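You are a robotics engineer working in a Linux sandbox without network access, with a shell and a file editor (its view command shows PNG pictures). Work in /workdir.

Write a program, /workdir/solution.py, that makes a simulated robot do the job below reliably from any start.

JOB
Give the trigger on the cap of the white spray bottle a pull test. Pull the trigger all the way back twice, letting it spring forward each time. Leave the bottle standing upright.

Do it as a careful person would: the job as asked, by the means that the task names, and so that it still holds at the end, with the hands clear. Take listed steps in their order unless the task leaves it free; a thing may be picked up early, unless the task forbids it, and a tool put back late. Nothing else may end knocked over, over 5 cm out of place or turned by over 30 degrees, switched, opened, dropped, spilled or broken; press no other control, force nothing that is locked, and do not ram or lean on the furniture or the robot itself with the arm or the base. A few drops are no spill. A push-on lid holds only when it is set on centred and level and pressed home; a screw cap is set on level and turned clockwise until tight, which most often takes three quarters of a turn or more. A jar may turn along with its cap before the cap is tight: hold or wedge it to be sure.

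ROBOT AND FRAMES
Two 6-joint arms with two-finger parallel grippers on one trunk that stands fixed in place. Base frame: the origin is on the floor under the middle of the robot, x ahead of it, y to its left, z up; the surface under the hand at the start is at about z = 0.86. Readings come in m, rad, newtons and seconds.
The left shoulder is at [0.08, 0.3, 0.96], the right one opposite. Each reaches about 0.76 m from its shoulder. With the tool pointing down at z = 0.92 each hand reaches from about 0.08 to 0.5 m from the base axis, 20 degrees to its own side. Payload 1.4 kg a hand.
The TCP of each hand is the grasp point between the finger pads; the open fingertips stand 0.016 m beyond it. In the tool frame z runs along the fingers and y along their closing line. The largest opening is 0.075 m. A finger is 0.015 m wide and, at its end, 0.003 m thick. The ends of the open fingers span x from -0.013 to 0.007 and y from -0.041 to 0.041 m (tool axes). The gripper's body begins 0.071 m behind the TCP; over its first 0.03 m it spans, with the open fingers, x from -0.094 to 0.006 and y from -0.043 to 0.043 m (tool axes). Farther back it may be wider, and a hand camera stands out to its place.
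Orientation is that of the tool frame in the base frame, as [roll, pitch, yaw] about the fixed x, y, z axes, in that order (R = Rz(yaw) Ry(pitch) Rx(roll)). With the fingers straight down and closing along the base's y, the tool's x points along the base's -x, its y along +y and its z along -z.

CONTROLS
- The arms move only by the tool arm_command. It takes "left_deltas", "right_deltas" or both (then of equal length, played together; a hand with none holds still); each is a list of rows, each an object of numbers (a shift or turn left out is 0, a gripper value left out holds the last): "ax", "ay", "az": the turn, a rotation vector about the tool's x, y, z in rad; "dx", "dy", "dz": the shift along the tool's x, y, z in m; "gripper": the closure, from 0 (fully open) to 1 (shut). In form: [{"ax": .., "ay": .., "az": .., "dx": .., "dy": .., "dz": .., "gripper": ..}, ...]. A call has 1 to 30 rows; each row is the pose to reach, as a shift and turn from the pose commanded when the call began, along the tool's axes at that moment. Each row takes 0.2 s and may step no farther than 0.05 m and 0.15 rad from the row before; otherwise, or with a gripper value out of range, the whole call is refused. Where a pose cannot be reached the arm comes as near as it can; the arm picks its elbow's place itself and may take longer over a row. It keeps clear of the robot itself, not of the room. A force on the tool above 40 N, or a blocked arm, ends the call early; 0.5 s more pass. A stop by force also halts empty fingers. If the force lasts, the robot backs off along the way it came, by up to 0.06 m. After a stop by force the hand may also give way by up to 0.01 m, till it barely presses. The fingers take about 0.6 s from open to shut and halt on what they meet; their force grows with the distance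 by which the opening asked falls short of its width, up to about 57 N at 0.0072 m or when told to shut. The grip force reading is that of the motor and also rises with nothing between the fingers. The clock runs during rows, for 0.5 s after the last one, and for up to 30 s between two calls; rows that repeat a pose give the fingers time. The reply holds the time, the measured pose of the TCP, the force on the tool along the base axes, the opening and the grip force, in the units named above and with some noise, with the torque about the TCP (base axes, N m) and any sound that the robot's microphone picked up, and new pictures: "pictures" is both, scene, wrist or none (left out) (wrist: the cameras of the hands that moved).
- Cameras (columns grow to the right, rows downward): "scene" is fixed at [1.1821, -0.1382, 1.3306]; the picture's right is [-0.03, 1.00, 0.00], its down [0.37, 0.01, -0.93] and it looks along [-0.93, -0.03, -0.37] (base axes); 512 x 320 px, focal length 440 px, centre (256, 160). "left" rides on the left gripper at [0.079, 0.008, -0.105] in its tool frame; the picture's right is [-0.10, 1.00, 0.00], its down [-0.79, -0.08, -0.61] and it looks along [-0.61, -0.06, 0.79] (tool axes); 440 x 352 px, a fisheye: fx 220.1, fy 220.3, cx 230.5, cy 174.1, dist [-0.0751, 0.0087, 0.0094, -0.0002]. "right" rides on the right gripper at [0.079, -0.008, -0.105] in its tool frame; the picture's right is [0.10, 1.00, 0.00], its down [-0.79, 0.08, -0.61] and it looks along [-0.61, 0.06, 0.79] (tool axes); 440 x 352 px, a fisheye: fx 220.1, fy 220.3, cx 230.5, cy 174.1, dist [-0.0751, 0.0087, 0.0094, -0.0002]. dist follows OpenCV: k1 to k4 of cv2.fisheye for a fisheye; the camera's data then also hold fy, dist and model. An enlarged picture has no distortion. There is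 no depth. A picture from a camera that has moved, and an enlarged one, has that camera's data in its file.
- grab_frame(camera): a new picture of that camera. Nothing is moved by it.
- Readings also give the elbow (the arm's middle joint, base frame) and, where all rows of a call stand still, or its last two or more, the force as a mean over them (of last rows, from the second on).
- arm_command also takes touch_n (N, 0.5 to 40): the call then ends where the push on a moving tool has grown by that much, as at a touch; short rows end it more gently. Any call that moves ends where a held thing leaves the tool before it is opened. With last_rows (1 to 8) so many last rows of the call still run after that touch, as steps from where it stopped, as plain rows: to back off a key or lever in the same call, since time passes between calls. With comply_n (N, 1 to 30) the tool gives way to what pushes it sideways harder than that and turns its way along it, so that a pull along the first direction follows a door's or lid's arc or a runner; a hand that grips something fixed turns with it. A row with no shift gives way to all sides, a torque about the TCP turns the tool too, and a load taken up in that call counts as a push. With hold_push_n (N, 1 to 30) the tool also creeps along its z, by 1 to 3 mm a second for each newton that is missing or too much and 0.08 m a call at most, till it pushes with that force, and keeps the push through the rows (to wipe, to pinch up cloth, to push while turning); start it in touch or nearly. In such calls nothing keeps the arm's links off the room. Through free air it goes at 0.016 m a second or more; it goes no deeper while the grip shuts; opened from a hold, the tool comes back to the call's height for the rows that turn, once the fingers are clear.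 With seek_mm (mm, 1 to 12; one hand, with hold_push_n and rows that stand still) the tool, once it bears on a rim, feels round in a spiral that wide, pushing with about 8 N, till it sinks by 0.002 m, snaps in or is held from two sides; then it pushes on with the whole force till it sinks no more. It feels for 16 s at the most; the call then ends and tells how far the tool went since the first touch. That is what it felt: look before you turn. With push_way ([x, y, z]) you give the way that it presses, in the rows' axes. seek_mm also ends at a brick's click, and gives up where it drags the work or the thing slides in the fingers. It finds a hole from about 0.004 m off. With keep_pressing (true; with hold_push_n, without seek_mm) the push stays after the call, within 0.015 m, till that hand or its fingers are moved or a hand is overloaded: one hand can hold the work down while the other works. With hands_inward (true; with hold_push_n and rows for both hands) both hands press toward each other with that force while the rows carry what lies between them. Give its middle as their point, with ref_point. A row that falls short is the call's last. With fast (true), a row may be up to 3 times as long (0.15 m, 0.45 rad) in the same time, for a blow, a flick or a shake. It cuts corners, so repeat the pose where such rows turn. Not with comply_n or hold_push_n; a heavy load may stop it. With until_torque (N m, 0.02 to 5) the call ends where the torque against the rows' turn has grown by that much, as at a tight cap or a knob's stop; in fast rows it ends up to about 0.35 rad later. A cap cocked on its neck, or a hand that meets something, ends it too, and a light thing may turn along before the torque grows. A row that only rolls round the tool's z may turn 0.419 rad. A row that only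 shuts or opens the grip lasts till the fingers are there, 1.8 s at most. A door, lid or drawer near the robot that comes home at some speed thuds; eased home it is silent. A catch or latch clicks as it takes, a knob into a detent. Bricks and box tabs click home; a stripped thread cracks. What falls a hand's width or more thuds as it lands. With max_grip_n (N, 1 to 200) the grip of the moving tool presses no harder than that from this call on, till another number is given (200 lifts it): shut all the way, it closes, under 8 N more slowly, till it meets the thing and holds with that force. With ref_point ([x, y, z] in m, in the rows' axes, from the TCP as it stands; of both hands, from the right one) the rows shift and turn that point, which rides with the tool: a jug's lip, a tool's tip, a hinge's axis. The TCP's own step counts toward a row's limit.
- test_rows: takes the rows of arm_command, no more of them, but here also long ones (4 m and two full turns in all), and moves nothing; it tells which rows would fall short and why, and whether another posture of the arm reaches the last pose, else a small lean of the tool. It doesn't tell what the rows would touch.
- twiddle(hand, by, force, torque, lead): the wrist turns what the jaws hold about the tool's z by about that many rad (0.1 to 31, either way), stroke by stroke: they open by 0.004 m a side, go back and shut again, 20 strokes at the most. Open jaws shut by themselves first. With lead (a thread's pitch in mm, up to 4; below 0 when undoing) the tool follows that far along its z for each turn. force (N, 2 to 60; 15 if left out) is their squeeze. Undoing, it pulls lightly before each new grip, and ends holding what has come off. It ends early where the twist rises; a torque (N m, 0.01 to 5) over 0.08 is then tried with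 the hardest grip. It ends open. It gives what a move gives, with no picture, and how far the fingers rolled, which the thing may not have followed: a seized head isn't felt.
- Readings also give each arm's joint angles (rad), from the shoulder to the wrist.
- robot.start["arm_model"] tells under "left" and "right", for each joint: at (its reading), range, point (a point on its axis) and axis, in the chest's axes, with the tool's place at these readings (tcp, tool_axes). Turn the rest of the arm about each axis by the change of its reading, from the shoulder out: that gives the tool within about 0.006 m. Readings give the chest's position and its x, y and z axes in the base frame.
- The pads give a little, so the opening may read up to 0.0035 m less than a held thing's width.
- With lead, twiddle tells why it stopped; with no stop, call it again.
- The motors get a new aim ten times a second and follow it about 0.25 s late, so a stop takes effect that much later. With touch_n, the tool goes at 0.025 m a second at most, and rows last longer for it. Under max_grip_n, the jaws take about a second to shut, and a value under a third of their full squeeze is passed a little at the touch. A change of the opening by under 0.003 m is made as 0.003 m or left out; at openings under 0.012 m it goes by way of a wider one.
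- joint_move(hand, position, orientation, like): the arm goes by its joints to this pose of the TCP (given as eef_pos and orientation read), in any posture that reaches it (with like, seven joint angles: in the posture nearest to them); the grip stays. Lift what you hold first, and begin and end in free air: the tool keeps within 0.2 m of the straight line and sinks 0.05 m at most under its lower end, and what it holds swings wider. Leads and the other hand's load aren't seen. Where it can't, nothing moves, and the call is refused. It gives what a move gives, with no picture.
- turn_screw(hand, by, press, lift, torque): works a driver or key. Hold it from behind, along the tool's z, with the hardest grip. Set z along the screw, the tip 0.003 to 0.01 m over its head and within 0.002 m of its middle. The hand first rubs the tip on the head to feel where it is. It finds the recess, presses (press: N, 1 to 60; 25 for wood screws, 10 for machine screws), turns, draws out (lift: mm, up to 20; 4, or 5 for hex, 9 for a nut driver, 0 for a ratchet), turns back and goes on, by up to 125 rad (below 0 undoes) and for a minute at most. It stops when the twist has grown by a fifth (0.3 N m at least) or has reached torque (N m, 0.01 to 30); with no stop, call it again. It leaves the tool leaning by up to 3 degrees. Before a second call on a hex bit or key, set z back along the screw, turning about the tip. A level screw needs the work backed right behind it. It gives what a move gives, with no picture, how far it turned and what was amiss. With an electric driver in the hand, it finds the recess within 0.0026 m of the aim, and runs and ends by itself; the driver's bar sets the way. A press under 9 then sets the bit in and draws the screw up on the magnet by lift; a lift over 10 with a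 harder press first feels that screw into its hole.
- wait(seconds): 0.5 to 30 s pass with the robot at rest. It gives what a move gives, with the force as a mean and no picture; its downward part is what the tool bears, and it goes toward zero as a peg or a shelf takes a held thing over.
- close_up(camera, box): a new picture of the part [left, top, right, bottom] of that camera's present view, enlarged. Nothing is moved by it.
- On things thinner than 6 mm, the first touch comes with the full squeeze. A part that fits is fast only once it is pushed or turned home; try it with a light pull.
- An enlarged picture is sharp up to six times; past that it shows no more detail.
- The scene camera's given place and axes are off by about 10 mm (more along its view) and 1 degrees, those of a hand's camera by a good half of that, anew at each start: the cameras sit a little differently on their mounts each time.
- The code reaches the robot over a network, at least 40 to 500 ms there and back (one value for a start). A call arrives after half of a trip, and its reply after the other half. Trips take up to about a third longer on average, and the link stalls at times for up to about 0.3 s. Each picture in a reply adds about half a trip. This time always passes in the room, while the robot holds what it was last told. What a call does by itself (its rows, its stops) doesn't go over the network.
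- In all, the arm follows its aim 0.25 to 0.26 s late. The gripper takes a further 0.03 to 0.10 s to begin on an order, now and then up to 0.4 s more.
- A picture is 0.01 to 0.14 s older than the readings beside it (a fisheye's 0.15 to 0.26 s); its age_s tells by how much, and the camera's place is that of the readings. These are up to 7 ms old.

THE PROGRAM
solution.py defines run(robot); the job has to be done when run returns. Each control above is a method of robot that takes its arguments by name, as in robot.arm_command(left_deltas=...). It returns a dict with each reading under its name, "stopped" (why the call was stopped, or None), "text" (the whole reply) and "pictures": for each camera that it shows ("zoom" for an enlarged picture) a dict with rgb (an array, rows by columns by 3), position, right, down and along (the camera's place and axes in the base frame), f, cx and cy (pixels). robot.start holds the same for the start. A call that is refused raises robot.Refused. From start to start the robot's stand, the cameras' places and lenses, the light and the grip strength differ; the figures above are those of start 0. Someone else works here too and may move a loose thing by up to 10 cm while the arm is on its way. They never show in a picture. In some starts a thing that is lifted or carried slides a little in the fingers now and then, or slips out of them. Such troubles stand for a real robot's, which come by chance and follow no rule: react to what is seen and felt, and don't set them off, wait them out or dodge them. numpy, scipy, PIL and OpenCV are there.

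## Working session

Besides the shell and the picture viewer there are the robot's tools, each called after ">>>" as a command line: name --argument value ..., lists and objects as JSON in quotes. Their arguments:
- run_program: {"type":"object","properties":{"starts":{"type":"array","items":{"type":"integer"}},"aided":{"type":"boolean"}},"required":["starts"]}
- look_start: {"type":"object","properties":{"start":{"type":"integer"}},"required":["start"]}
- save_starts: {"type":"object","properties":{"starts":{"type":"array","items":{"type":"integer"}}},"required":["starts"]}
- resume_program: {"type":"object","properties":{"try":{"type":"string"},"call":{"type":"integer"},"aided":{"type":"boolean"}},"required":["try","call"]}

Start 0 reads:
time: 0.0
left_eef_pos: [0.3975, 0.3008, 0.886]
left_orientation: [-3.137, 0.002, 3.142]
left_wrist_force: [-1.4, 0.9, -0.7]
left_ft_torque: [-0.01, -0.02, 0.01]
left_grip_width: 0.075
left_gripper_force: 0.0
left_joint angles: [-0.003, 0.466, 0.0, 1.625, 1.051, 1.566, -0.003]
left_elbow: [0.1989, 0.3011, 1.196]
right_eef_pos: [0.3976, -0.3007, 0.8853]
right_orientation: [3.135, 0.005, 3.141]
right_wrist_force: [-0.4, -0.5, 0.6]
right_ft_torque: [0.01, 0.02, 0.02]
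right_grip_width: 0.075
right_gripper_force: 0.1
right_joint angles: [-0.005, 0.464, 0.0, 1.628, 1.044, 1.564, -0.005]
right_elbow: [0.1982, -0.3011, 1.196]
chest position: [0.0002, 0.0002, 0.9599]
chest axes: [[1.0, 0.0, 0.0], [0.0, 1.0, 0.0], [0.0, 0.0, 1.0]]
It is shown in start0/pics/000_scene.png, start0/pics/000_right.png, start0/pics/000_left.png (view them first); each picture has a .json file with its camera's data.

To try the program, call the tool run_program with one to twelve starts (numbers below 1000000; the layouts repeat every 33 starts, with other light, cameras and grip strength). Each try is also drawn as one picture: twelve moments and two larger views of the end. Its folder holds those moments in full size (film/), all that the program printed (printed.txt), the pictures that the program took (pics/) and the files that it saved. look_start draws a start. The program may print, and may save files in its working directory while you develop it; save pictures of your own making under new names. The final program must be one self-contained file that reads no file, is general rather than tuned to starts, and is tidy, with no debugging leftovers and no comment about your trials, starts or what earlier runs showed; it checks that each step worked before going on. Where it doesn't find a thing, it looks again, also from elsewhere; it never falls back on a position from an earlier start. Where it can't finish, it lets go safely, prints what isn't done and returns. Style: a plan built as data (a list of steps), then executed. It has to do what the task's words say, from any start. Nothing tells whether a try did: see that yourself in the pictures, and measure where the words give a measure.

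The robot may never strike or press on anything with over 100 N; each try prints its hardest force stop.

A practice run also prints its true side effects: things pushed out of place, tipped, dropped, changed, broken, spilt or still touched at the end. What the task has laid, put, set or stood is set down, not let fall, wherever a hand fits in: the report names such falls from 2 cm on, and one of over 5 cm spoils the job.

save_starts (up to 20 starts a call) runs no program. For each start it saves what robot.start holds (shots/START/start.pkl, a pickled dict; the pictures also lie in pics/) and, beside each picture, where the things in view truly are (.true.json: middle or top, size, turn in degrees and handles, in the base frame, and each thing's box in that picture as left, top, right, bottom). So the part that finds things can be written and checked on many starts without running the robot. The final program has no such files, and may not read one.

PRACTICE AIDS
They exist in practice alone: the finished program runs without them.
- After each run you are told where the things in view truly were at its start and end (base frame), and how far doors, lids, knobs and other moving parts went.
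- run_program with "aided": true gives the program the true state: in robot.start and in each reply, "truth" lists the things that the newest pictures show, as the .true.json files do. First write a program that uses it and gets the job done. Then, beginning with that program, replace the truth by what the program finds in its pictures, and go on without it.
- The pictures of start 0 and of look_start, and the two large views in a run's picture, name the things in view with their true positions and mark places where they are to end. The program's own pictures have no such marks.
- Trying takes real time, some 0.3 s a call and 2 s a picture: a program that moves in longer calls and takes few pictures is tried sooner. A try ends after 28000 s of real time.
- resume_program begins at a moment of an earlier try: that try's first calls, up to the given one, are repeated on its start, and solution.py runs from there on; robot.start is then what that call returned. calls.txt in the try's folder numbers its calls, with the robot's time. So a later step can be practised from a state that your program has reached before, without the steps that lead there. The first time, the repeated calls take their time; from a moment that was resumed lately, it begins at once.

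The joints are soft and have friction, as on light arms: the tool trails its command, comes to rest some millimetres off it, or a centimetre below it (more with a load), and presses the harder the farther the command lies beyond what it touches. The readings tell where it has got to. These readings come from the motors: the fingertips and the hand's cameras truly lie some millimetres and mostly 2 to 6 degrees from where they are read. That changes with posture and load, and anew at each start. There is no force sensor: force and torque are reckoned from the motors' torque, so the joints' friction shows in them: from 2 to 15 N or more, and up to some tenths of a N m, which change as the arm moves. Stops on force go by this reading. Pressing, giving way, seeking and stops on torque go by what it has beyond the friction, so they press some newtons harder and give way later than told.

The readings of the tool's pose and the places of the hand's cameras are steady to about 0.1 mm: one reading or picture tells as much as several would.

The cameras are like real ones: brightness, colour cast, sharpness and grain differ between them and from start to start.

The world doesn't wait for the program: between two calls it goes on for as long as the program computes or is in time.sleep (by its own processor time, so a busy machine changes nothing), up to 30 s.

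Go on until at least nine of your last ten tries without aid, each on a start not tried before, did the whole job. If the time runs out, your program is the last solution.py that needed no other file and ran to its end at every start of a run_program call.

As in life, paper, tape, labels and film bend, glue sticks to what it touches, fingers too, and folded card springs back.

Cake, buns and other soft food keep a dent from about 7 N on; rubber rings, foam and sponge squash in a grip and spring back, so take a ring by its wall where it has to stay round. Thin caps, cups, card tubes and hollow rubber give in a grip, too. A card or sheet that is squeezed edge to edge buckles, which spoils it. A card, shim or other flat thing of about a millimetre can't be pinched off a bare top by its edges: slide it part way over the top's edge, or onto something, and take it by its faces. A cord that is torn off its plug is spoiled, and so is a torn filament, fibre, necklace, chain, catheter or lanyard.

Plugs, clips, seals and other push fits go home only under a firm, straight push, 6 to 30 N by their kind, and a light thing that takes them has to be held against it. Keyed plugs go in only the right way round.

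```bash
cd /workdir; ls -laR . | head -50; cat start0/pics/*.json
```

```text
.:
total 16
drwxr-xr-x  4 agent agent 4096 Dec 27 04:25 .
drwxr-xr-x 22 root  root  4096 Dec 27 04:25 ..
drwxr-xr-x  2 agent agent 4096 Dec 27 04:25 pics
drwxr-xr-x  3 agent agent 4096 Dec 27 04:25 start0

./pics:
total 8
drwxr-xr-x 2 agent agent 4096 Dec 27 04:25 .
drwxr-xr-x 4 agent agent 4096 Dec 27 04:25 ..

./start0:
total 12
drwxr-xr-x 3 agent agent 4096 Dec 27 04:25 .
drwxr-xr-x 4 agent agent 4096 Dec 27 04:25 ..
drwxr-xr-x 2 agent agent 4096 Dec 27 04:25 pics

./start0/pics:
total 624
drwxr-xr-x 2 agent agent   4096 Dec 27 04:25 .
drwxr-xr-x 3 agent agent   4096 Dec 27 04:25 ..
-rw-r--r-- 1 agent agent    277 Jan  1  1970 000_left.json
-rw-r--r-- 1 agent agent 216759 Jan  1  1970 000_left.png
-rw-r--r-- 1 agent agent    272 Jan  1  1970 000_right.json
-rw-r--r-- 1 agent agent 199510 Jan  1  1970 000_right.png
-rw-r--r-- 1 agent agent    198 Jan  1  1970 000_scene.json
-rw-r--r-- 1 agent agent 197767 Jan  1  1970 000_scene.png
{"position": [0.3179, 0.3094, 0.9916], "right": [0.0948, 0.9955, -0.0058], "down": [0.7861, -0.0713, 0.6139], "along": [0.6107, -0.0627, -0.7894], "f": 220.1, "cx": 230.5, "cy": 174.1, "fy": 220.3, "dist": [-0.0751, 0.0087, 0.0094, -0.0002], "model": "fisheye", "age_s": 0.241}{"position": [0.3184, -0.3095, 0.9891], "right": [-0.0991, 0.995, 0.006], "down": [0.7835, 0.0743, 0.617], "along": [0.6134, 0.0659, -0.787], "f": 220.1, "cx": 230.5, "cy": 174.1, "fy": 220.3, "dist": [-0.0751, 0.0087, 0.0094, -0.0002], "model": "fisheye", "age_s": 0.212}{"position": [1.1821, -0.1382, 1.3306], "right": [-0.0338, 0.9994, 0.0], "down": [0.3708, 0.0125, -0.9286], "along": [-0.9281, -0.0313, -0.371], "f": 439.6, "cx": 256.0, "cy": 160.0, "age_s": 0.088}
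```

View /workdir/start0/pics/000_scene.png

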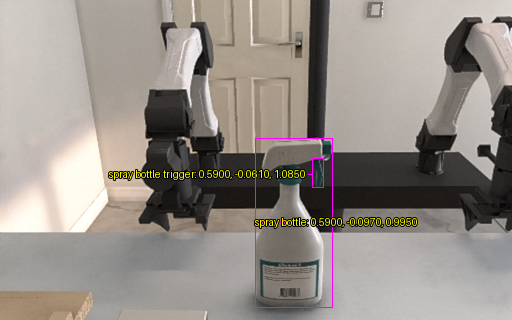

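View /workdir/start0/pics/000_right.png

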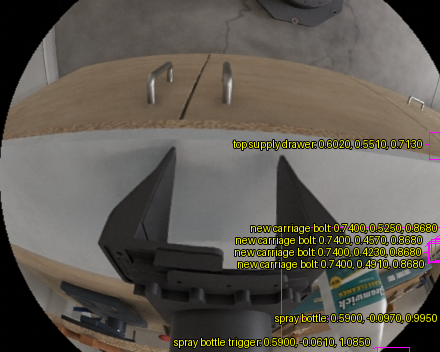

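View /workdir/start0/pics/000_left.png

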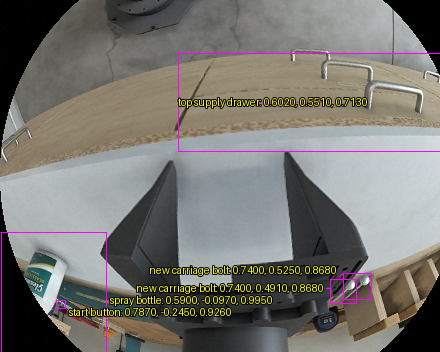

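>>> save_starts --starts '[0,1,2,3,4,5,6,7,8,9,10,11,12,13,14,15,16,17,18,19]'

```text
shots/0: start.pkl, pics/000_scene.true.json, pics/000_right.true.json, pics/000_left.true.json
shots/1: start.pkl, pics/000_scene.true.json, pics/000_right.true.json, pics/000_left.true.json
shots/2: start.pkl, pics/000_scene.true.json, pics/000_right.true.json, pics/000_left.true.json
shots/3: start.pkl, pics/000_scene.true.json, pics/000_right.true.json, pics/000_left.true.json
shots/4: start.pkl, pics/000_scene.true.json, pics/000_right.true.json, pics/000_left.true.json
shots/5: start.pkl, pics/000_scene.true.json, pics/000_right.true.json, pics/000_left.true.json
shots/6: start.pkl, pics/000_scene.true.json, pics/000_right.true.json, pics/000_left.true.json
shots/7: start.pkl, pics/000_scene.true.json, pics/000_right.true.json, pics/000_left.true.json
shots/8: start.pkl, pics/000_scene.true.json, pics/000_right.true.json, pics/000_left.true.json
shots/9: start.pkl, pics/000_scene.true.json, pics/000_right.true.json, pics/000_left.true.json
shots/10: start.pkl, pics/000_scene.true.json, pics/000_right.true.json, pics/000_left.true.json
shots/11: start.pkl, pics/000_scene.true.json, pics/000_right.true.json, pics/000_left.true.json
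shots/12: start.pkl, pics/000_scene.true.json, pics/000_right.true.json, pics/000_left.true.json
shots/13: start.pkl, pics/000_scene.true.json, pics/000_right.true.json, pics/000_left.true.json
shots/14: start.pkl, pics/000_scene.true.json, pics/000_right.true.json, pics/000_left.true.json
shots/15: start.pkl, pics/000_scene.true.json, pics/000_right.true.json, pics/000_left.true.json
shots/16: start.pkl, pics/000_scene.true.json, pics/000_right.true.json, pics/000_left.true.json
shots/17: start.pkl, pics/000_scene.true.json, pics/000_right.true.json, pics/000_left.true.json
shots/18: start.pkl, pics/000_scene.true.json, pics/000_right.true.json, pics/000_left.true.json
shots/19: start.pkl, pics/000_scene.true.json, pics/000_right.true.json, pics/000_left.true.json
```

>>> save_starts --starts '[20,21,22,23,24,25,26,27,28,29,30,31,32,33,34,35,36,37,38,39]'

```text
shots/20: start.pkl, pics/000_scene.true.json, pics/000_right.true.json, pics/000_left.true.json
shots/21: start.pkl, pics/000_scene.true.json, pics/000_right.true.json, pics/000_left.true.json
shots/22: start.pkl, pics/000_scene.true.json, pics/000_right.true.json, pics/000_left.true.json
shots/23: start.pkl, pics/000_scene.true.json, pics/000_right.true.json, pics/000_left.true.json
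shots/24: start.pkl, pics/000_scene.true.json, pics/000_right.true.json, pics/000_left.true.json
shots/25: start.pkl, pics/000_scene.true.json, pics/000_right.true.json, pics/000_left.true.json
shots/26: start.pkl, pics/000_scene.true.json, pics/000_right.true.json, pics/000_left.true.json
shots/27: start.pkl, pics/000_scene.true.json, pics/000_right.true.json, pics/000_left.true.json
shots/28: start.pkl, pics/000_scene.true.json, pics/000_right.true.json, pics/000_left.true.json
shots/29: start.pkl, pics/000_scene.true.json, pics/000_right.true.json, pics/000_left.true.json
shots/30: start.pkl, pics/000_scene.true.json, pics/000_right.true.json, pics/000_left.true.json
shots/31: start.pkl, pics/000_scene.true.json, pics/000_right.true.json, pics/000_left.true.json
shots/32: start.pkl, pics/000_scene.true.json, pics/000_right.true.json, pics/000_left.true.json
shots/33: start.pkl, pics/000_scene.true.json, pics/000_right.true.json, pics/000_left.true.json
shots/34: start.pkl, pics/000_scene.true.json, pics/000_right.true.json, pics/000_left.true.json
shots/35: start.pkl, pics/000_scene.true.json, pics/000_right.true.json, pics/000_left.true.json
shots/36: start.pkl, pics/000_scene.true.json, pics/000_right.true.json, pics/000_left.true.json
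shots/37: start.pkl, pics/000_scene.true.json, pics/000_right.true.json, pics/000_left.true.json
shots/38: start.pkl, pics/000_scene.true.json, pics/000_right.true.json, pics/000_left.true.json
shots/39: start.pkl, pics/000_scene.true.json, pics/000_right.true.json, pics/000_left.true.json
```

```bash
cd /workdir; ls -R shots/0; cat shots/0/pics/000_scene.true.json; python -c "
import pickle
s=pickle.load(open('shots/0/start.pkl','rb'))
for k,v in s.items():
    if k=='pictures':
        for c,p in v.items(): print(c,{a:(b if a!='rgb' else b.shape) for a,b in p.items()})
    else: print(k,repr(v))
"; nproc; free -g; python -V; pip list 2>/dev/null
```

```text
shots/0:
pics
start.pkl

shots/0/pics:
000_left.json
000_left.png
000_left.true.json
000_right.json
000_right.png
000_right.true.json
000_scene.json
000_scene.png
000_scene.true.json
{"time_s": 0.0, "things": [{"name": "spray bottle trigger", "centre": [0.59, -0.061, 1.085], "handles": [[0.59, -0.054, 1.08]], "moves": "turns", "axis": [-1.0, 0.0, 0.0], "pivot": [0.59, -0.065, 1.108], "now": -0.0, "shut_open": [0.0, 20.0], "box": [312, 158, 323, 187]}, {"name": "spray bottle", "centre": [0.59, -0.097, 0.995], "size": [0.111, 0.058, 0.27], "yaw": -90.0, "tilt": 0, "foot_top_z": [0.86, 1.13], "box": [255, 138, 332, 307]}, {"name": "new carriage bolt", "centre": [0.74, 0.423, 0.868], "size": [0.022, 0.021, 0.113], "yaw": -90.0, "tilt": 87, "foot_top_z": [0.854, 0.882]}, {"name": "top supply drawer", "centre": [0.602, 0.551, 0.713], "handles": [[0.374, 0.551, 0.745]], "moves": "slides", "axis": [-1.0, 0.0, 0.0], "now": 0.0, "shut_open": [0.0, 0.36]}, {"name": "new carriage bolt", "centre": [0.74, 0.457, 0.868], "size": [0.022, 0.021, 0.113], "yaw": -90.0, "tilt": 87, "foot_top_z": [0.854, 0.882]}, {"name": "new carriage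 bolt", "centre": [0.74, 0.491, 0.868], "size": [0.022, 0.021, 0.113], "yaw": -90.0, "tilt": 87, "foot_top_z": [0.854, 0.882]}, {"name": "start button", "centre": [0.787, -0.245, 0.926], "handles": [[0.787, -0.245, 0.93]], "moves": "slides", "axis": [0.0, 0.0, -1.0], "now": -0.0, "shut_open": [0.0, 0.003]}, {"name": "new carriage bolt", "centre": [0.74, 0.525, 0.868], "size": [0.022, 0.021, 0.113], "yaw": -90.0, "tilt": 87, "foot_top_z": [0.854, 0.882]}]}stopped None
text 'time: 0.0\nleft_eef_pos: [0.3975, 0.3008, 0.886]\nleft_orientation: [-3.137, 0.002, 3.142]\nleft_wrist_force: [-1.4, 0.9, -0.7]\nleft_ft_torque: [-0.01, -0.02, 0.01]\nleft_grip_width: 0.075\nleft_gripper_force: 0.0\nleft_joint angles: [-0.003, 0.466, 0.0, 1.625, 1.051, 1.566, -0.003]\nleft_elbow: [0.1989, 0.3011, 1.196]\nright_eef_pos: [0.3976, -0.3007, 0.8853]\nright_orientation: [3.135, 0.005, 3.141]\nright_wrist_force: [-0.4, -0.5, 0.6]\nright_ft_torque: [0.01, 0.02, 0.02]\nright_grip_width: 0.075\nright_gripper_force: 0.1\nright_joint angles: [-0.005, 0.464, 0.0, 1.628, 1.044, 1.564, -0.005]\nright_elbow: [0.1982, -0.3011, 1.196]\nchest position: [0.0002, 0.0002, 0.9599]\nchest axes: [[1.0, 0.0, 0.0], [0.0, 1.0, 0.0], [0.0, 0.0, 1.0]]'
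time 0.0
left_eef_pos [0.3975, 0.3008, 0.886]
left_orientation [-3.137, 0.002, 3.142]
left_wrist_force [-1.4, 0.9, -0.7]
left_ft_torque [-0.01, -0.02, 0.01]
left_grip_width 0.075
left_gripper_force 0.0
left_joint angles [-0.003, 0.466, 0.0, 1.625, 1.051, 1.566, -0.003]
left_elbow [0.1989, 0.3011, 1.196]
right_eef_pos [0.3976, -0.3007, 0.8853]
right_orientation [3.135, 0.005, 3.141]
right_wrist_force [-0.4, -0.5, 0.6]
right_ft_torque [0.01, 0.02, 0.02]
right_grip_width 0.075
right_gripper_force 0.1
right_joint angles [-0.005, 0.464, 0.0, 1.628, 1.044, 1.564, -0.005]
right_elbow [0.1982, -0.3011, 1.196]
chest position [0.0002, 0.0002, 0.9599]
chest axes [[1.0, 0.0, 0.0], [0.0, 1.0, 0.0], [0.0, 0.0, 1.0]]
scene {'position': array([ 1.1821, -0.1382,  1.3306]), 'right': array([-0.0338,  0.9994,  0.    ]), 'down': array([ 0.3708,  0.0125, -0.9286]), 'along': array([-0.9281, -0.0313, -0.371 ]), 'f': 439.6, 'cx': 256.0, 'cy': 160.0, 'age_s': 0.088, 'rgb': (320, 512, 3)}
right {'position': array([ 0.3184, -0.3095,  0.9891]), 'right': array([-0.0991,  0.995 ,  0.006 ]), 'down': array([0.7835, 0.0743, 0.617 ]), 'along': array([ 0.6134,  0.0659, -0.787 ]), 'f': 220.1, 'cx': 230.5, 'cy': 174.1, 'fy': 220.3, 'dist': array([-0.0751,  0.0087,  0.0094, -0.0002]), 'model': 'fisheye', 'age_s': 0.212, 'rgb': (352, 440, 3)}
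left {'position': array([0.3179, 0.3094, 0.9916]), 'right': array([ 0.0948,  0.9955, -0.0058]), 'down': array([ 0.7861, -0.0713,  0.6139]), 'along': array([ 0.6107, -0.0627, -0.7894]), 'f': 220.1, 'cx': 230.5, 'cy': 174.1, 'fy': 220.3, 'dist': array([-0.0751,  0.0087,  0.0094, -0.0002]), 'model': 'fisheye', 'age_s': 0.241, 'rgb': (352, 440, 3)}
arm_model {'left': {'at': [-0.00419, 0.46618, 0.0, 1.6242, 1.05016, 1.56486, -0.00367], 'range': [[-2.58309, 3.01942], [-1.53589, 2.05949], [0.0, 0.0], [0.03491, 3.05433], [-1.53589, 1.53589], [0.03491, 3.10669], [-2.05949, 2.05949]], 'point': [[0.06, 0.3, -0.0409], [0.08, 0.3001, 0.0], [0.08, 0.3001, 0.0], [0.1987, 0.3006, 0.2358], [0.4411, 0.3016, 0.1662], [0.4807, 0.3018, 0.0923], [0.4412, 0.3014, 0.0569]], 'axis': [[0.0, 0.0, -1.0], [-0.0042, 1.0, 0.0], [0.0, 0.0, 0.0], [-0.0042, 1.0, 0.0], [-0.0042, 1.0, 0.0], [1.0, 0.0042, 0.001], [-0.001, 0.0059, 1.0]], 'slides': [False, False, False, False, False, False, False], 'tcp': [0.3974, 0.3006, -0.0741], 'tool_axes': [[-1.0, -0.0005, -0.001], [-0.0005, 1.0, -0.0059], [0.001, -0.0059, -1.0]]}, 'right': {'at': [-0.00506, 0.46478, 0.0, 1.62804, 1.04388, 1.56416, -0.00489], 'range': [[-2.58309, 3.01942], [-1.53589, 2.05949], [0.0, 0.0], [0.03491, 3.05433], [-1.53589, 1.53589], [0.03491, 3.10669], [-2.05949, 2.05949]], 'point': [[0.06, -0.3, -0.0409], [0.08, -0.3001, 0.0], [0.08, -0.3001, 0.0], [0.1983, -0.3007, 0.236], [0.4406, -0.3019, 0.1658], [0.4805, -0.3022, 0.092], [0.4411, -0.3017, 0.0565]], 'axis': [[0.0, 0.0, 1.0], [0.0051, 1.0, 0.0], [0.0, 0.0, 0.0], [0.0051, 1.0, 0.0], [0.0051, 1.0, 0.0], [-1.0, 0.0051, -0.0047], [0.0048, 0.0066, -1.0]], 'slides': [False, False, False, False, False, False, False], 'tcp': [0.3978, -0.3008, -0.0747], 'tool_axes': [[-1.0, 0.0003, -0.0048], [0.0002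, 1.0, 0.0066], [0.0048, 0.0066, -1.0]]}}
2
               total        used        free      shared  buff/cache   available
Mem:               3           0           3           0           0           3
Swap:              0           0           0
Python 3.13.15
```

```bash
cd /workdir; cat > tools_sheet.py <<'E'
import json,pickle,numpy as np
from PIL import Image, ImageDraw
for s in range(40):
    t=json.load(open(f'shots/{s}/pics/000_scene.true.json'))['things']
    b=[x for x in t if x['name']=='spray bottle'][0]; g=[x for x in t if x['name']=='spray bottle trigger'][0]
    st=pickle.load(open(f'shots/{s}/start.pkl','rb'))
    print(s,b['centre'],b['size'],b['yaw'],b['foot_top_z'],'| trig',g['centre'],g['handles'],g['axis'],g['pivot'],g['shut_open'],'| cam',st['pictures']['scene']['position'],st['pictures']['scene']['f'], st['left_eef_pos'], set(x['name'] for x in t)-{'spray bottle','spray bottle trigger'} if s<3 else '')
for k in range(0,40,12):
    im=Image.new('RGB',(512*3,320*4))
    for i,s in enumerate(range(k,min(40,k+12))):
        st=pickle.load(open(f'shots/{s}/start.pkl','rb'))
        p=Image.fromarray(st['pictures']['scene']['rgb']); ImageDraw.Draw(p).text((5,5),str(s),fill='red')
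        im.paste(p,(512*(i%3),320*(i//3)))
    im.save(f'pics/sheet{k}.png')
E
python tools_sheet.py; python -c "
import scipy,cv2,numpy,PIL;print(scipy.__version__,cv2.__version__,numpy.__version__,PIL.__version__)
import importlib
for m in ['matplotlib','sklearn','skimage','torch','mujoco','numba']:
    print(m, importlib.util.find_spec(m) is not None)"
```

```text
0 [0.59, -0.097, 0.995] [0.111, 0.058, 0.27] -90.0 [0.86, 1.13] | trig [0.59, -0.061, 1.085] [[0.59, -0.054, 1.08]] [-1.0, 0.0, 0.0] [0.59, -0.065, 1.108] [0.0, 20.0] | cam [ 1.1821 -0.1382  1.3306] 439.6 [0.3975, 0.3008, 0.886] {'start button', 'new carriage bolt', 'top supply drawer'}
1 [0.54, -0.047, 0.995] [0.111, 0.058, 0.27] -90.0 [0.86, 1.13] | trig [0.54, -0.011, 1.085] [[0.54, -0.004, 1.08]] [-1.0, 0.0, 0.0] [0.54, -0.015, 1.108] [0.0, 20.0] | cam [ 1.162  -0.1458  1.1968] 439.6 [0.3942, 0.3028, 0.8899] {'oil tin', 'top supply drawer', 'program dial', 'start button', 'router power switch', 'new carriage bolt'}
2 [0.64, -0.097, 0.995] [0.111, 0.058, 0.27] -90.0 [0.86, 1.13] | trig [0.64, -0.061, 1.085] [[0.64, -0.054, 1.08]] [-1.0, 0.0, 0.0] [0.64, -0.065, 1.108] [0.0, 20.0] | cam [0.2703 0.0652 2.1586] 439.6 [0.3972, 0.2965, 0.8854] {'stop button', 'start button', 'new carriage bolt', 'top supply drawer'}
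3 [0.59, -0.097, 0.995] [0.111, 0.058, 0.27] -90.0 [0.86, 1.13] | trig [0.59, -0.061, 1.085] [[0.59, -0.054, 1.08]] [-1.0, 0.0, 0.0] [0.59, -0.065, 1.108] [0.0, 20.0] | cam [ 1.1793 -0.263   1.2316] 439.6 [0.3982, 0.3026, 0.8864] 
4 [0.54, -0.047, 0.995] [0.111, 0.058, 0.27] -90.0 [0.86, 1.13] | trig [0.54, -0.011, 1.085] [[0.54, -0.004, 1.08]] [-1.0, 0.0, 0.0] [0.54, -0.015, 1.108] [0.0, 20.0] | cam [1.1572 0.026  1.2699] 439.6 [0.3937, 0.3005, 0.8911] 
5 [0.59, -0.047, 0.995] [0.111, 0.058, 0.27] -90.0 [0.86, 1.13] | trig [0.59, -0.011, 1.085] [[0.59, -0.004, 1.08]] [-1.0, 0.0, 0.0] [0.59, -0.015, 1.108] [0.0, 20.0] | cam [ 1.1853 -0.2266  1.243 ] 439.6 [0.399, 0.2966, 0.8864] 
6 [0.59, -0.097, 0.995] [0.111, 0.058, 0.27] -90.0 [0.86, 1.13] | trig [0.59, -0.061, 1.085] [[0.59, -0.054, 1.08]] [-1.0, 0.0, 0.0] [0.59, -0.065, 1.108] [0.0, 20.0] | cam [ 1.1675 -0.2934  1.2371] 439.6 [0.398, 0.2997, 0.8853] 
7 [0.54, -0.047, 0.995] [0.111, 0.058, 0.27] -90.0 [0.86, 1.13] | trig [0.54, -0.011, 1.085] [[0.54, -0.004, 1.08]] [-1.0, 0.0, 0.0] [0.54, -0.015, 1.108] [0.0, 20.0] | cam [ 1.1519 -0.1921  1.1892] 439.6 [0.3984, 0.3, 0.8867] 
8 [0.59, -0.047, 0.995] [0.111, 0.058, 0.27] -90.0 [0.86, 1.13] | trig [0.59, -0.011, 1.085] [[0.59, -0.004, 1.08]] [-1.0, 0.0, 0.0] [0.59, -0.015, 1.108] [0.0, 20.0] | cam [ 1.1998 -0.0234  1.3135] 439.6 [0.3978, 0.3004, 0.886] 
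9 [0.59, -0.097, 0.995] [0.111, 0.058, 0.27] -90.0 [0.86, 1.13] | trig [0.59, -0.061, 1.085] [[0.59, -0.054, 1.08]] [-1.0, 0.0, 0.0] [0.59, -0.065, 1.108] [0.0, 20.0] | cam [ 1.1637 -0.2758  1.2705] 439.6 [0.3969, 0.2999, 0.886] 
10 [0.54, -0.047, 0.995] [0.111, 0.058, 0.27] -90.0 [0.86, 1.13] | trig [0.54, -0.011, 1.085] [[0.54, -0.004, 1.08]] [-1.0, 0.0, 0.0] [0.54, -0.015, 1.108] [0.0, 20.0] | cam [ 1.1262 -0.1987  1.2878] 439.6 [0.3976, 0.2991, 0.8865] 
11 [0.59, -0.047, 0.995] [0.111, 0.058, 0.27] -90.0 [0.86, 1.13] | trig [0.59, -0.011, 1.085] [[0.59, -0.004, 1.08]] [-1.0, 0.0, 0.0] [0.59, -0.015, 1.108] [0.0, 20.0] | cam [0.2628 0.0215 1.7989] 439.6 [0.3986, 0.2983, 0.8869] 
12 [0.54, -0.047, 0.995] [0.111, 0.058, 0.27] -90.0 [0.86, 1.13] | trig [0.54, -0.011, 1.085] [[0.54, -0.004, 1.08]] [-1.0, 0.0, 0.0] [0.54, -0.015, 1.108] [0.0, 20.0] | cam [ 1.1318 -0.2415  1.2129] 439.6 [0.3971, 0.2994, 0.8856] 
13 [0.59, -0.047, 0.995] [0.111, 0.058, 0.27] -90.0 [0.86, 1.13] | trig [0.59, -0.011, 1.085] [[0.59, -0.004, 1.08]] [-1.0, 0.0, 0.0] [0.59, -0.015, 1.108] [0.0, 20.0] | cam [ 1.2136 -0.1459  1.2214] 439.6 [0.3973, 0.2985, 0.8865] 
14 [0.54, -0.047, 0.995] [0.111, 0.058, 0.27] -90.0 [0.86, 1.13] | trig [0.54, -0.011, 1.085] [[0.54, -0.004, 1.08]] [-1.0, 0.0, 0.0] [0.54, -0.015, 1.108] [0.0, 20.0] | cam [1.1382 0.0895 1.3116] 439.6 [0.3982, 0.2997, 0.8871] 
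15 [0.59, -0.047, 0.995] [0.111, 0.058, 0.27] -90.0 [0.86, 1.13] | trig [0.59, -0.011, 1.085] [[0.59, -0.004, 1.08]] [-1.0, 0.0, 0.0] [0.59, -0.015, 1.108] [0.0, 20.0] | cam [ 1.1796 -0.2747  1.2086] 439.6 [0.3973, 0.2972, 0.8864] 
16 [0.54, -0.047, 0.995] [0.111, 0.058, 0.27] -90.0 [0.86, 1.13] | trig [0.54, -0.011, 1.085] [[0.54, -0.004, 1.08]] [-1.0, 0.0, 0.0] [0.54, -0.015, 1.108] [0.0, 20.0] | cam [ 0.1564 -0.0196  1.7749] 439.6 [0.3997, 0.2994, 0.8867] 
17 [0.59, -0.047, 0.995] [0.111, 0.058, 0.27] -90.0 [0.86, 1.13] | trig [0.59, -0.011, 1.085] [[0.59, -0.004, 1.08]] [-1.0, 0.0, 0.0] [0.59, -0.015, 1.108] [0.0, 20.0] | cam [ 1.2011 -0.0064  1.3074] 439.6 [0.3975, 0.3007, 0.8864] 
18 [0.54, -0.047, 0.995] [0.111, 0.058, 0.27] -90.0 [0.86, 1.13] | trig [0.54, -0.011, 1.085] [[0.54, -0.004, 1.08]] [-1.0, 0.0, 0.0] [0.54, -0.015, 1.108] [0.0, 20.0] | cam [1.1515 0.2101 1.1701] 439.6 [0.3973, 0.3001, 0.8863] 
19 [0.64, -0.097, 0.995] [0.111, 0.058, 0.27] -90.0 [0.86, 1.13] | trig [0.64, -0.061, 1.085] [[0.64, -0.054, 1.08]] [-1.0, 0.0, 0.0] [0.64, -0.065, 1.108] [0.0, 20.0] | cam [ 1.2518 -0.1869  1.2856] 439.6 [0.3968, 0.2997, 0.8849] 
20 [0.59, -0.047, 0.995] [0.111, 0.058, 0.27] -90.0 [0.86, 1.13] | trig [0.59, -0.011, 1.085] [[0.59, -0.004, 1.08]] [-1.0, 0.0, 0.0] [0.59, -0.015, 1.108] [0.0, 20.0] | cam [ 1.1855 -0.063   1.345 ] 439.6 [0.3967, 0.3027, 0.8867] 
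21 [0.64, -0.097, 0.995] [0.111, 0.058, 0.27] -90.0 [0.86, 1.13] | trig [0.64, -0.061, 1.085] [[0.64, -0.054, 1.08]] [-1.0, 0.0, 0.0] [0.64, -0.065, 1.108] [0.0, 20.0] | cam [ 1.2326 -0.2453  1.2978] 439.6 [0.3928, 0.3035, 0.8894] 
22 [0.59, -0.047, 0.995] [0.111, 0.058, 0.27] -90.0 [0.86, 1.13] | trig [0.59, -0.011, 1.085] [[0.59, -0.004, 1.08]] [-1.0, 0.0, 0.0] [0.59, -0.015, 1.108] [0.0, 20.0] | cam [ 1.1848 -0.2732  1.18  ] 439.6 [0.3977, 0.3018, 0.8861] 
23 [0.59, -0.047, 0.995] [0.111, 0.058, 0.27] -90.0 [0.86, 1.13] | trig [0.59, -0.011, 1.085] [[0.59, -0.004, 1.08]] [-1.0, 0.0, 0.0] [0.59, -0.015, 1.108] [0.0, 20.0] | cam [1.2124 0.1821 1.1853] 439.6 [0.3981, 0.2984, 0.8865] 
24 [0.64, 0.003, 0.995] [0.111, 0.058, 0.27] -90.0 [0.86, 1.13] | trig [0.64, 0.039, 1.085] [[0.64, 0.046, 1.08]] [-1.0, 0.0, 0.0] [0.64, 0.035, 1.108] [0.0, 20.0] | cam [ 0.2453 -0.0725  1.791 ] 439.6 [0.3958, 0.3028, 0.8866] 
25 [0.59, -0.047, 0.995] [0.111, 0.058, 0.27] -90.0 [0.86, 1.13] | trig [0.59, -0.011, 1.085] [[0.59, -0.004, 1.08]] [-1.0, 0.0, 0.0] [0.59, -0.015, 1.108] [0.0, 20.0] | cam [ 1.178  -0.2434  1.2568] 439.6 [0.3972, 0.2998, 0.8861] 
26 [0.59, -0.047, 0.995] [0.111, 0.058, 0.27] -90.0 [0.86, 1.13] | trig [0.59, -0.011, 1.085] [[0.59, -0.004, 1.08]] [-1.0, 0.0, 0.0] [0.59, -0.015, 1.108] [0.0, 20.0] | cam [1.2082 0.0362 1.2883] 439.6 [0.3957, 0.3005, 0.8859] 
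27 [0.59, -0.047, 0.995] [0.111, 0.058, 0.27] -90.0 [0.86, 1.13] | trig [0.59, -0.011, 1.085] [[0.59, -0.004, 1.08]] [-1.0, 0.0, 0.0] [0.59, -0.015, 1.108] [0.0, 20.0] | cam [ 0.3956 -0.0227  1.8238] 439.6 [0.3978, 0.3023, 0.8866] 
28 [0.59, -0.047, 0.995] [0.111, 0.058, 0.27] -90.0 [0.86, 1.13] | trig [0.59, -0.011, 1.085] [[0.59, -0.004, 1.08]] [-1.0, 0.0, 0.0] [0.59, -0.015, 1.108] [0.0, 20.0] | cam [ 1.2029 -0.2061  1.1938] 439.6 [0.3974, 0.2993, 0.8867] 
29 [0.59, -0.047, 0.995] [0.111, 0.058, 0.27] -90.0 [0.86, 1.13] | trig [0.59, -0.011, 1.085] [[0.59, -0.004, 1.08]] [-1.0, 0.0, 0.0] [0.59, -0.015, 1.108] [0.0, 20.0] | cam [ 1.1861 -0.2507  1.2228] 439.6 [0.3939, 0.3005, 0.8904] 
30 [0.59, -0.047, 0.995] [0.111, 0.058, 0.27] -90.0 [0.86, 1.13] | trig [0.59, -0.011, 1.085] [[0.59, -0.004, 1.08]] [-1.0, 0.0, 0.0] [0.59, -0.015, 1.108] [0.0, 20.0] | cam [ 1.1993 -0.1042  1.2975] 439.6 [0.3972, 0.3001, 0.8864] 
31 [0.59, -0.047, 0.995] [0.111, 0.058, 0.27] -90.0 [0.86, 1.13] | trig [0.59, -0.011, 1.085] [[0.59, -0.004, 1.08]] [-1.0, 0.0, 0.0] [0.59, -0.015, 1.108] [0.0, 20.0] | cam [0.2927 0.0632 1.805 ] 439.6 [0.3968, 0.2995, 0.8865] 
32 [0.59, -0.047, 0.995] [0.111, 0.058, 0.27] -90.0 [0.86, 1.13] | trig [0.59, -0.011, 1.085] [[0.59, -0.004, 1.08]] [-1.0, 0.0, 0.0] [0.59, -0.015, 1.108] [0.0, 20.0] | cam [ 0.2048 -0.0943  1.7793] 439.6 [0.3963, 0.3021, 0.8861] 
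33 [0.59, -0.097, 0.995] [0.111, 0.058, 0.27] -90.0 [0.86, 1.13] | trig [0.59, -0.061, 1.085] [[0.59, -0.054, 1.08]] [-1.0, 0.0, 0.0] [0.59, -0.065, 1.108] [0.0, 20.0] | cam [ 1.1904 -0.1587  1.2978] 439.6 [0.398, 0.2994, 0.8863] 
34 [0.54, -0.047, 0.995] [0.111, 0.058, 0.27] -90.0 [0.86, 1.13] | trig [0.54, -0.011, 1.085] [[0.54, -0.004, 1.08]] [-1.0, 0.0, 0.0] [0.54, -0.015, 1.108] [0.0, 20.0] | cam [1.1478 0.0095 1.299 ] 439.6 [0.3948, 0.2996, 0.8898] 
35 [0.64, -0.097, 0.995] [0.111, 0.058, 0.27] -90.0 [0.86, 1.13] | trig [0.64, -0.061, 1.085] [[0.64, -0.054, 1.08]] [-1.0, 0.0, 0.0] [0.64, -0.065, 1.108] [0.0, 20.0] | cam [ 1.2614 -0.0204  1.3169] 439.6 [0.3969, 0.2973, 0.8853] 
36 [0.59, -0.097, 0.995] [0.111, 0.058, 0.27] -90.0 [0.86, 1.13] | trig [0.59, -0.061, 1.085] [[0.59, -0.054, 1.08]] [-1.0, 0.0, 0.0] [0.59, -0.065, 1.108] [0.0, 20.0] | cam [ 1.1618 -0.2479  1.2985] 439.6 [0.3978, 0.2998, 0.8862] 
37 [0.54, -0.047, 0.995] [0.111, 0.058, 0.27] -90.0 [0.86, 1.13] | trig [0.54, -0.011, 1.085] [[0.54, -0.004, 1.08]] [-1.0, 0.0, 0.0] [0.54, -0.015, 1.108] [0.0, 20.0] | cam [ 1.1428 -0.1638  1.2577] 439.6 [0.3938, 0.3011, 0.8911] 
38 [0.59, -0.047, 0.995] [0.111, 0.058, 0.27] -90.0 [0.86, 1.13] | trig [0.59, -0.011, 1.085] [[0.59, -0.004, 1.08]] [-1.0, 0.0, 0.0] [0.59, -0.015, 1.108] [0.0, 20.0] | cam [ 1.1934 -0.1134  1.3085] 439.6 [0.3985, 0.2997, 0.8868] 
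39 [0.59, -0.097, 0.995] [0.111, 0.058, 0.27] -90.0 [0.86, 1.13] | trig [0.59, -0.061, 1.085] [[0.59, -0.054, 1.08]] [-1.0, 0.0, 0.0] [0.59, -0.065, 1.108] [0.0, 20.0] | cam [ 1.1841 -0.1239  1.3252] 439.6 [0.3981, 0.3001, 0.8865] 
1.16.1 4.12.0 2.3.5 12.3.0
matplotlib False
sklearn False
skimage False
torch False
mujoco True
numba False
```

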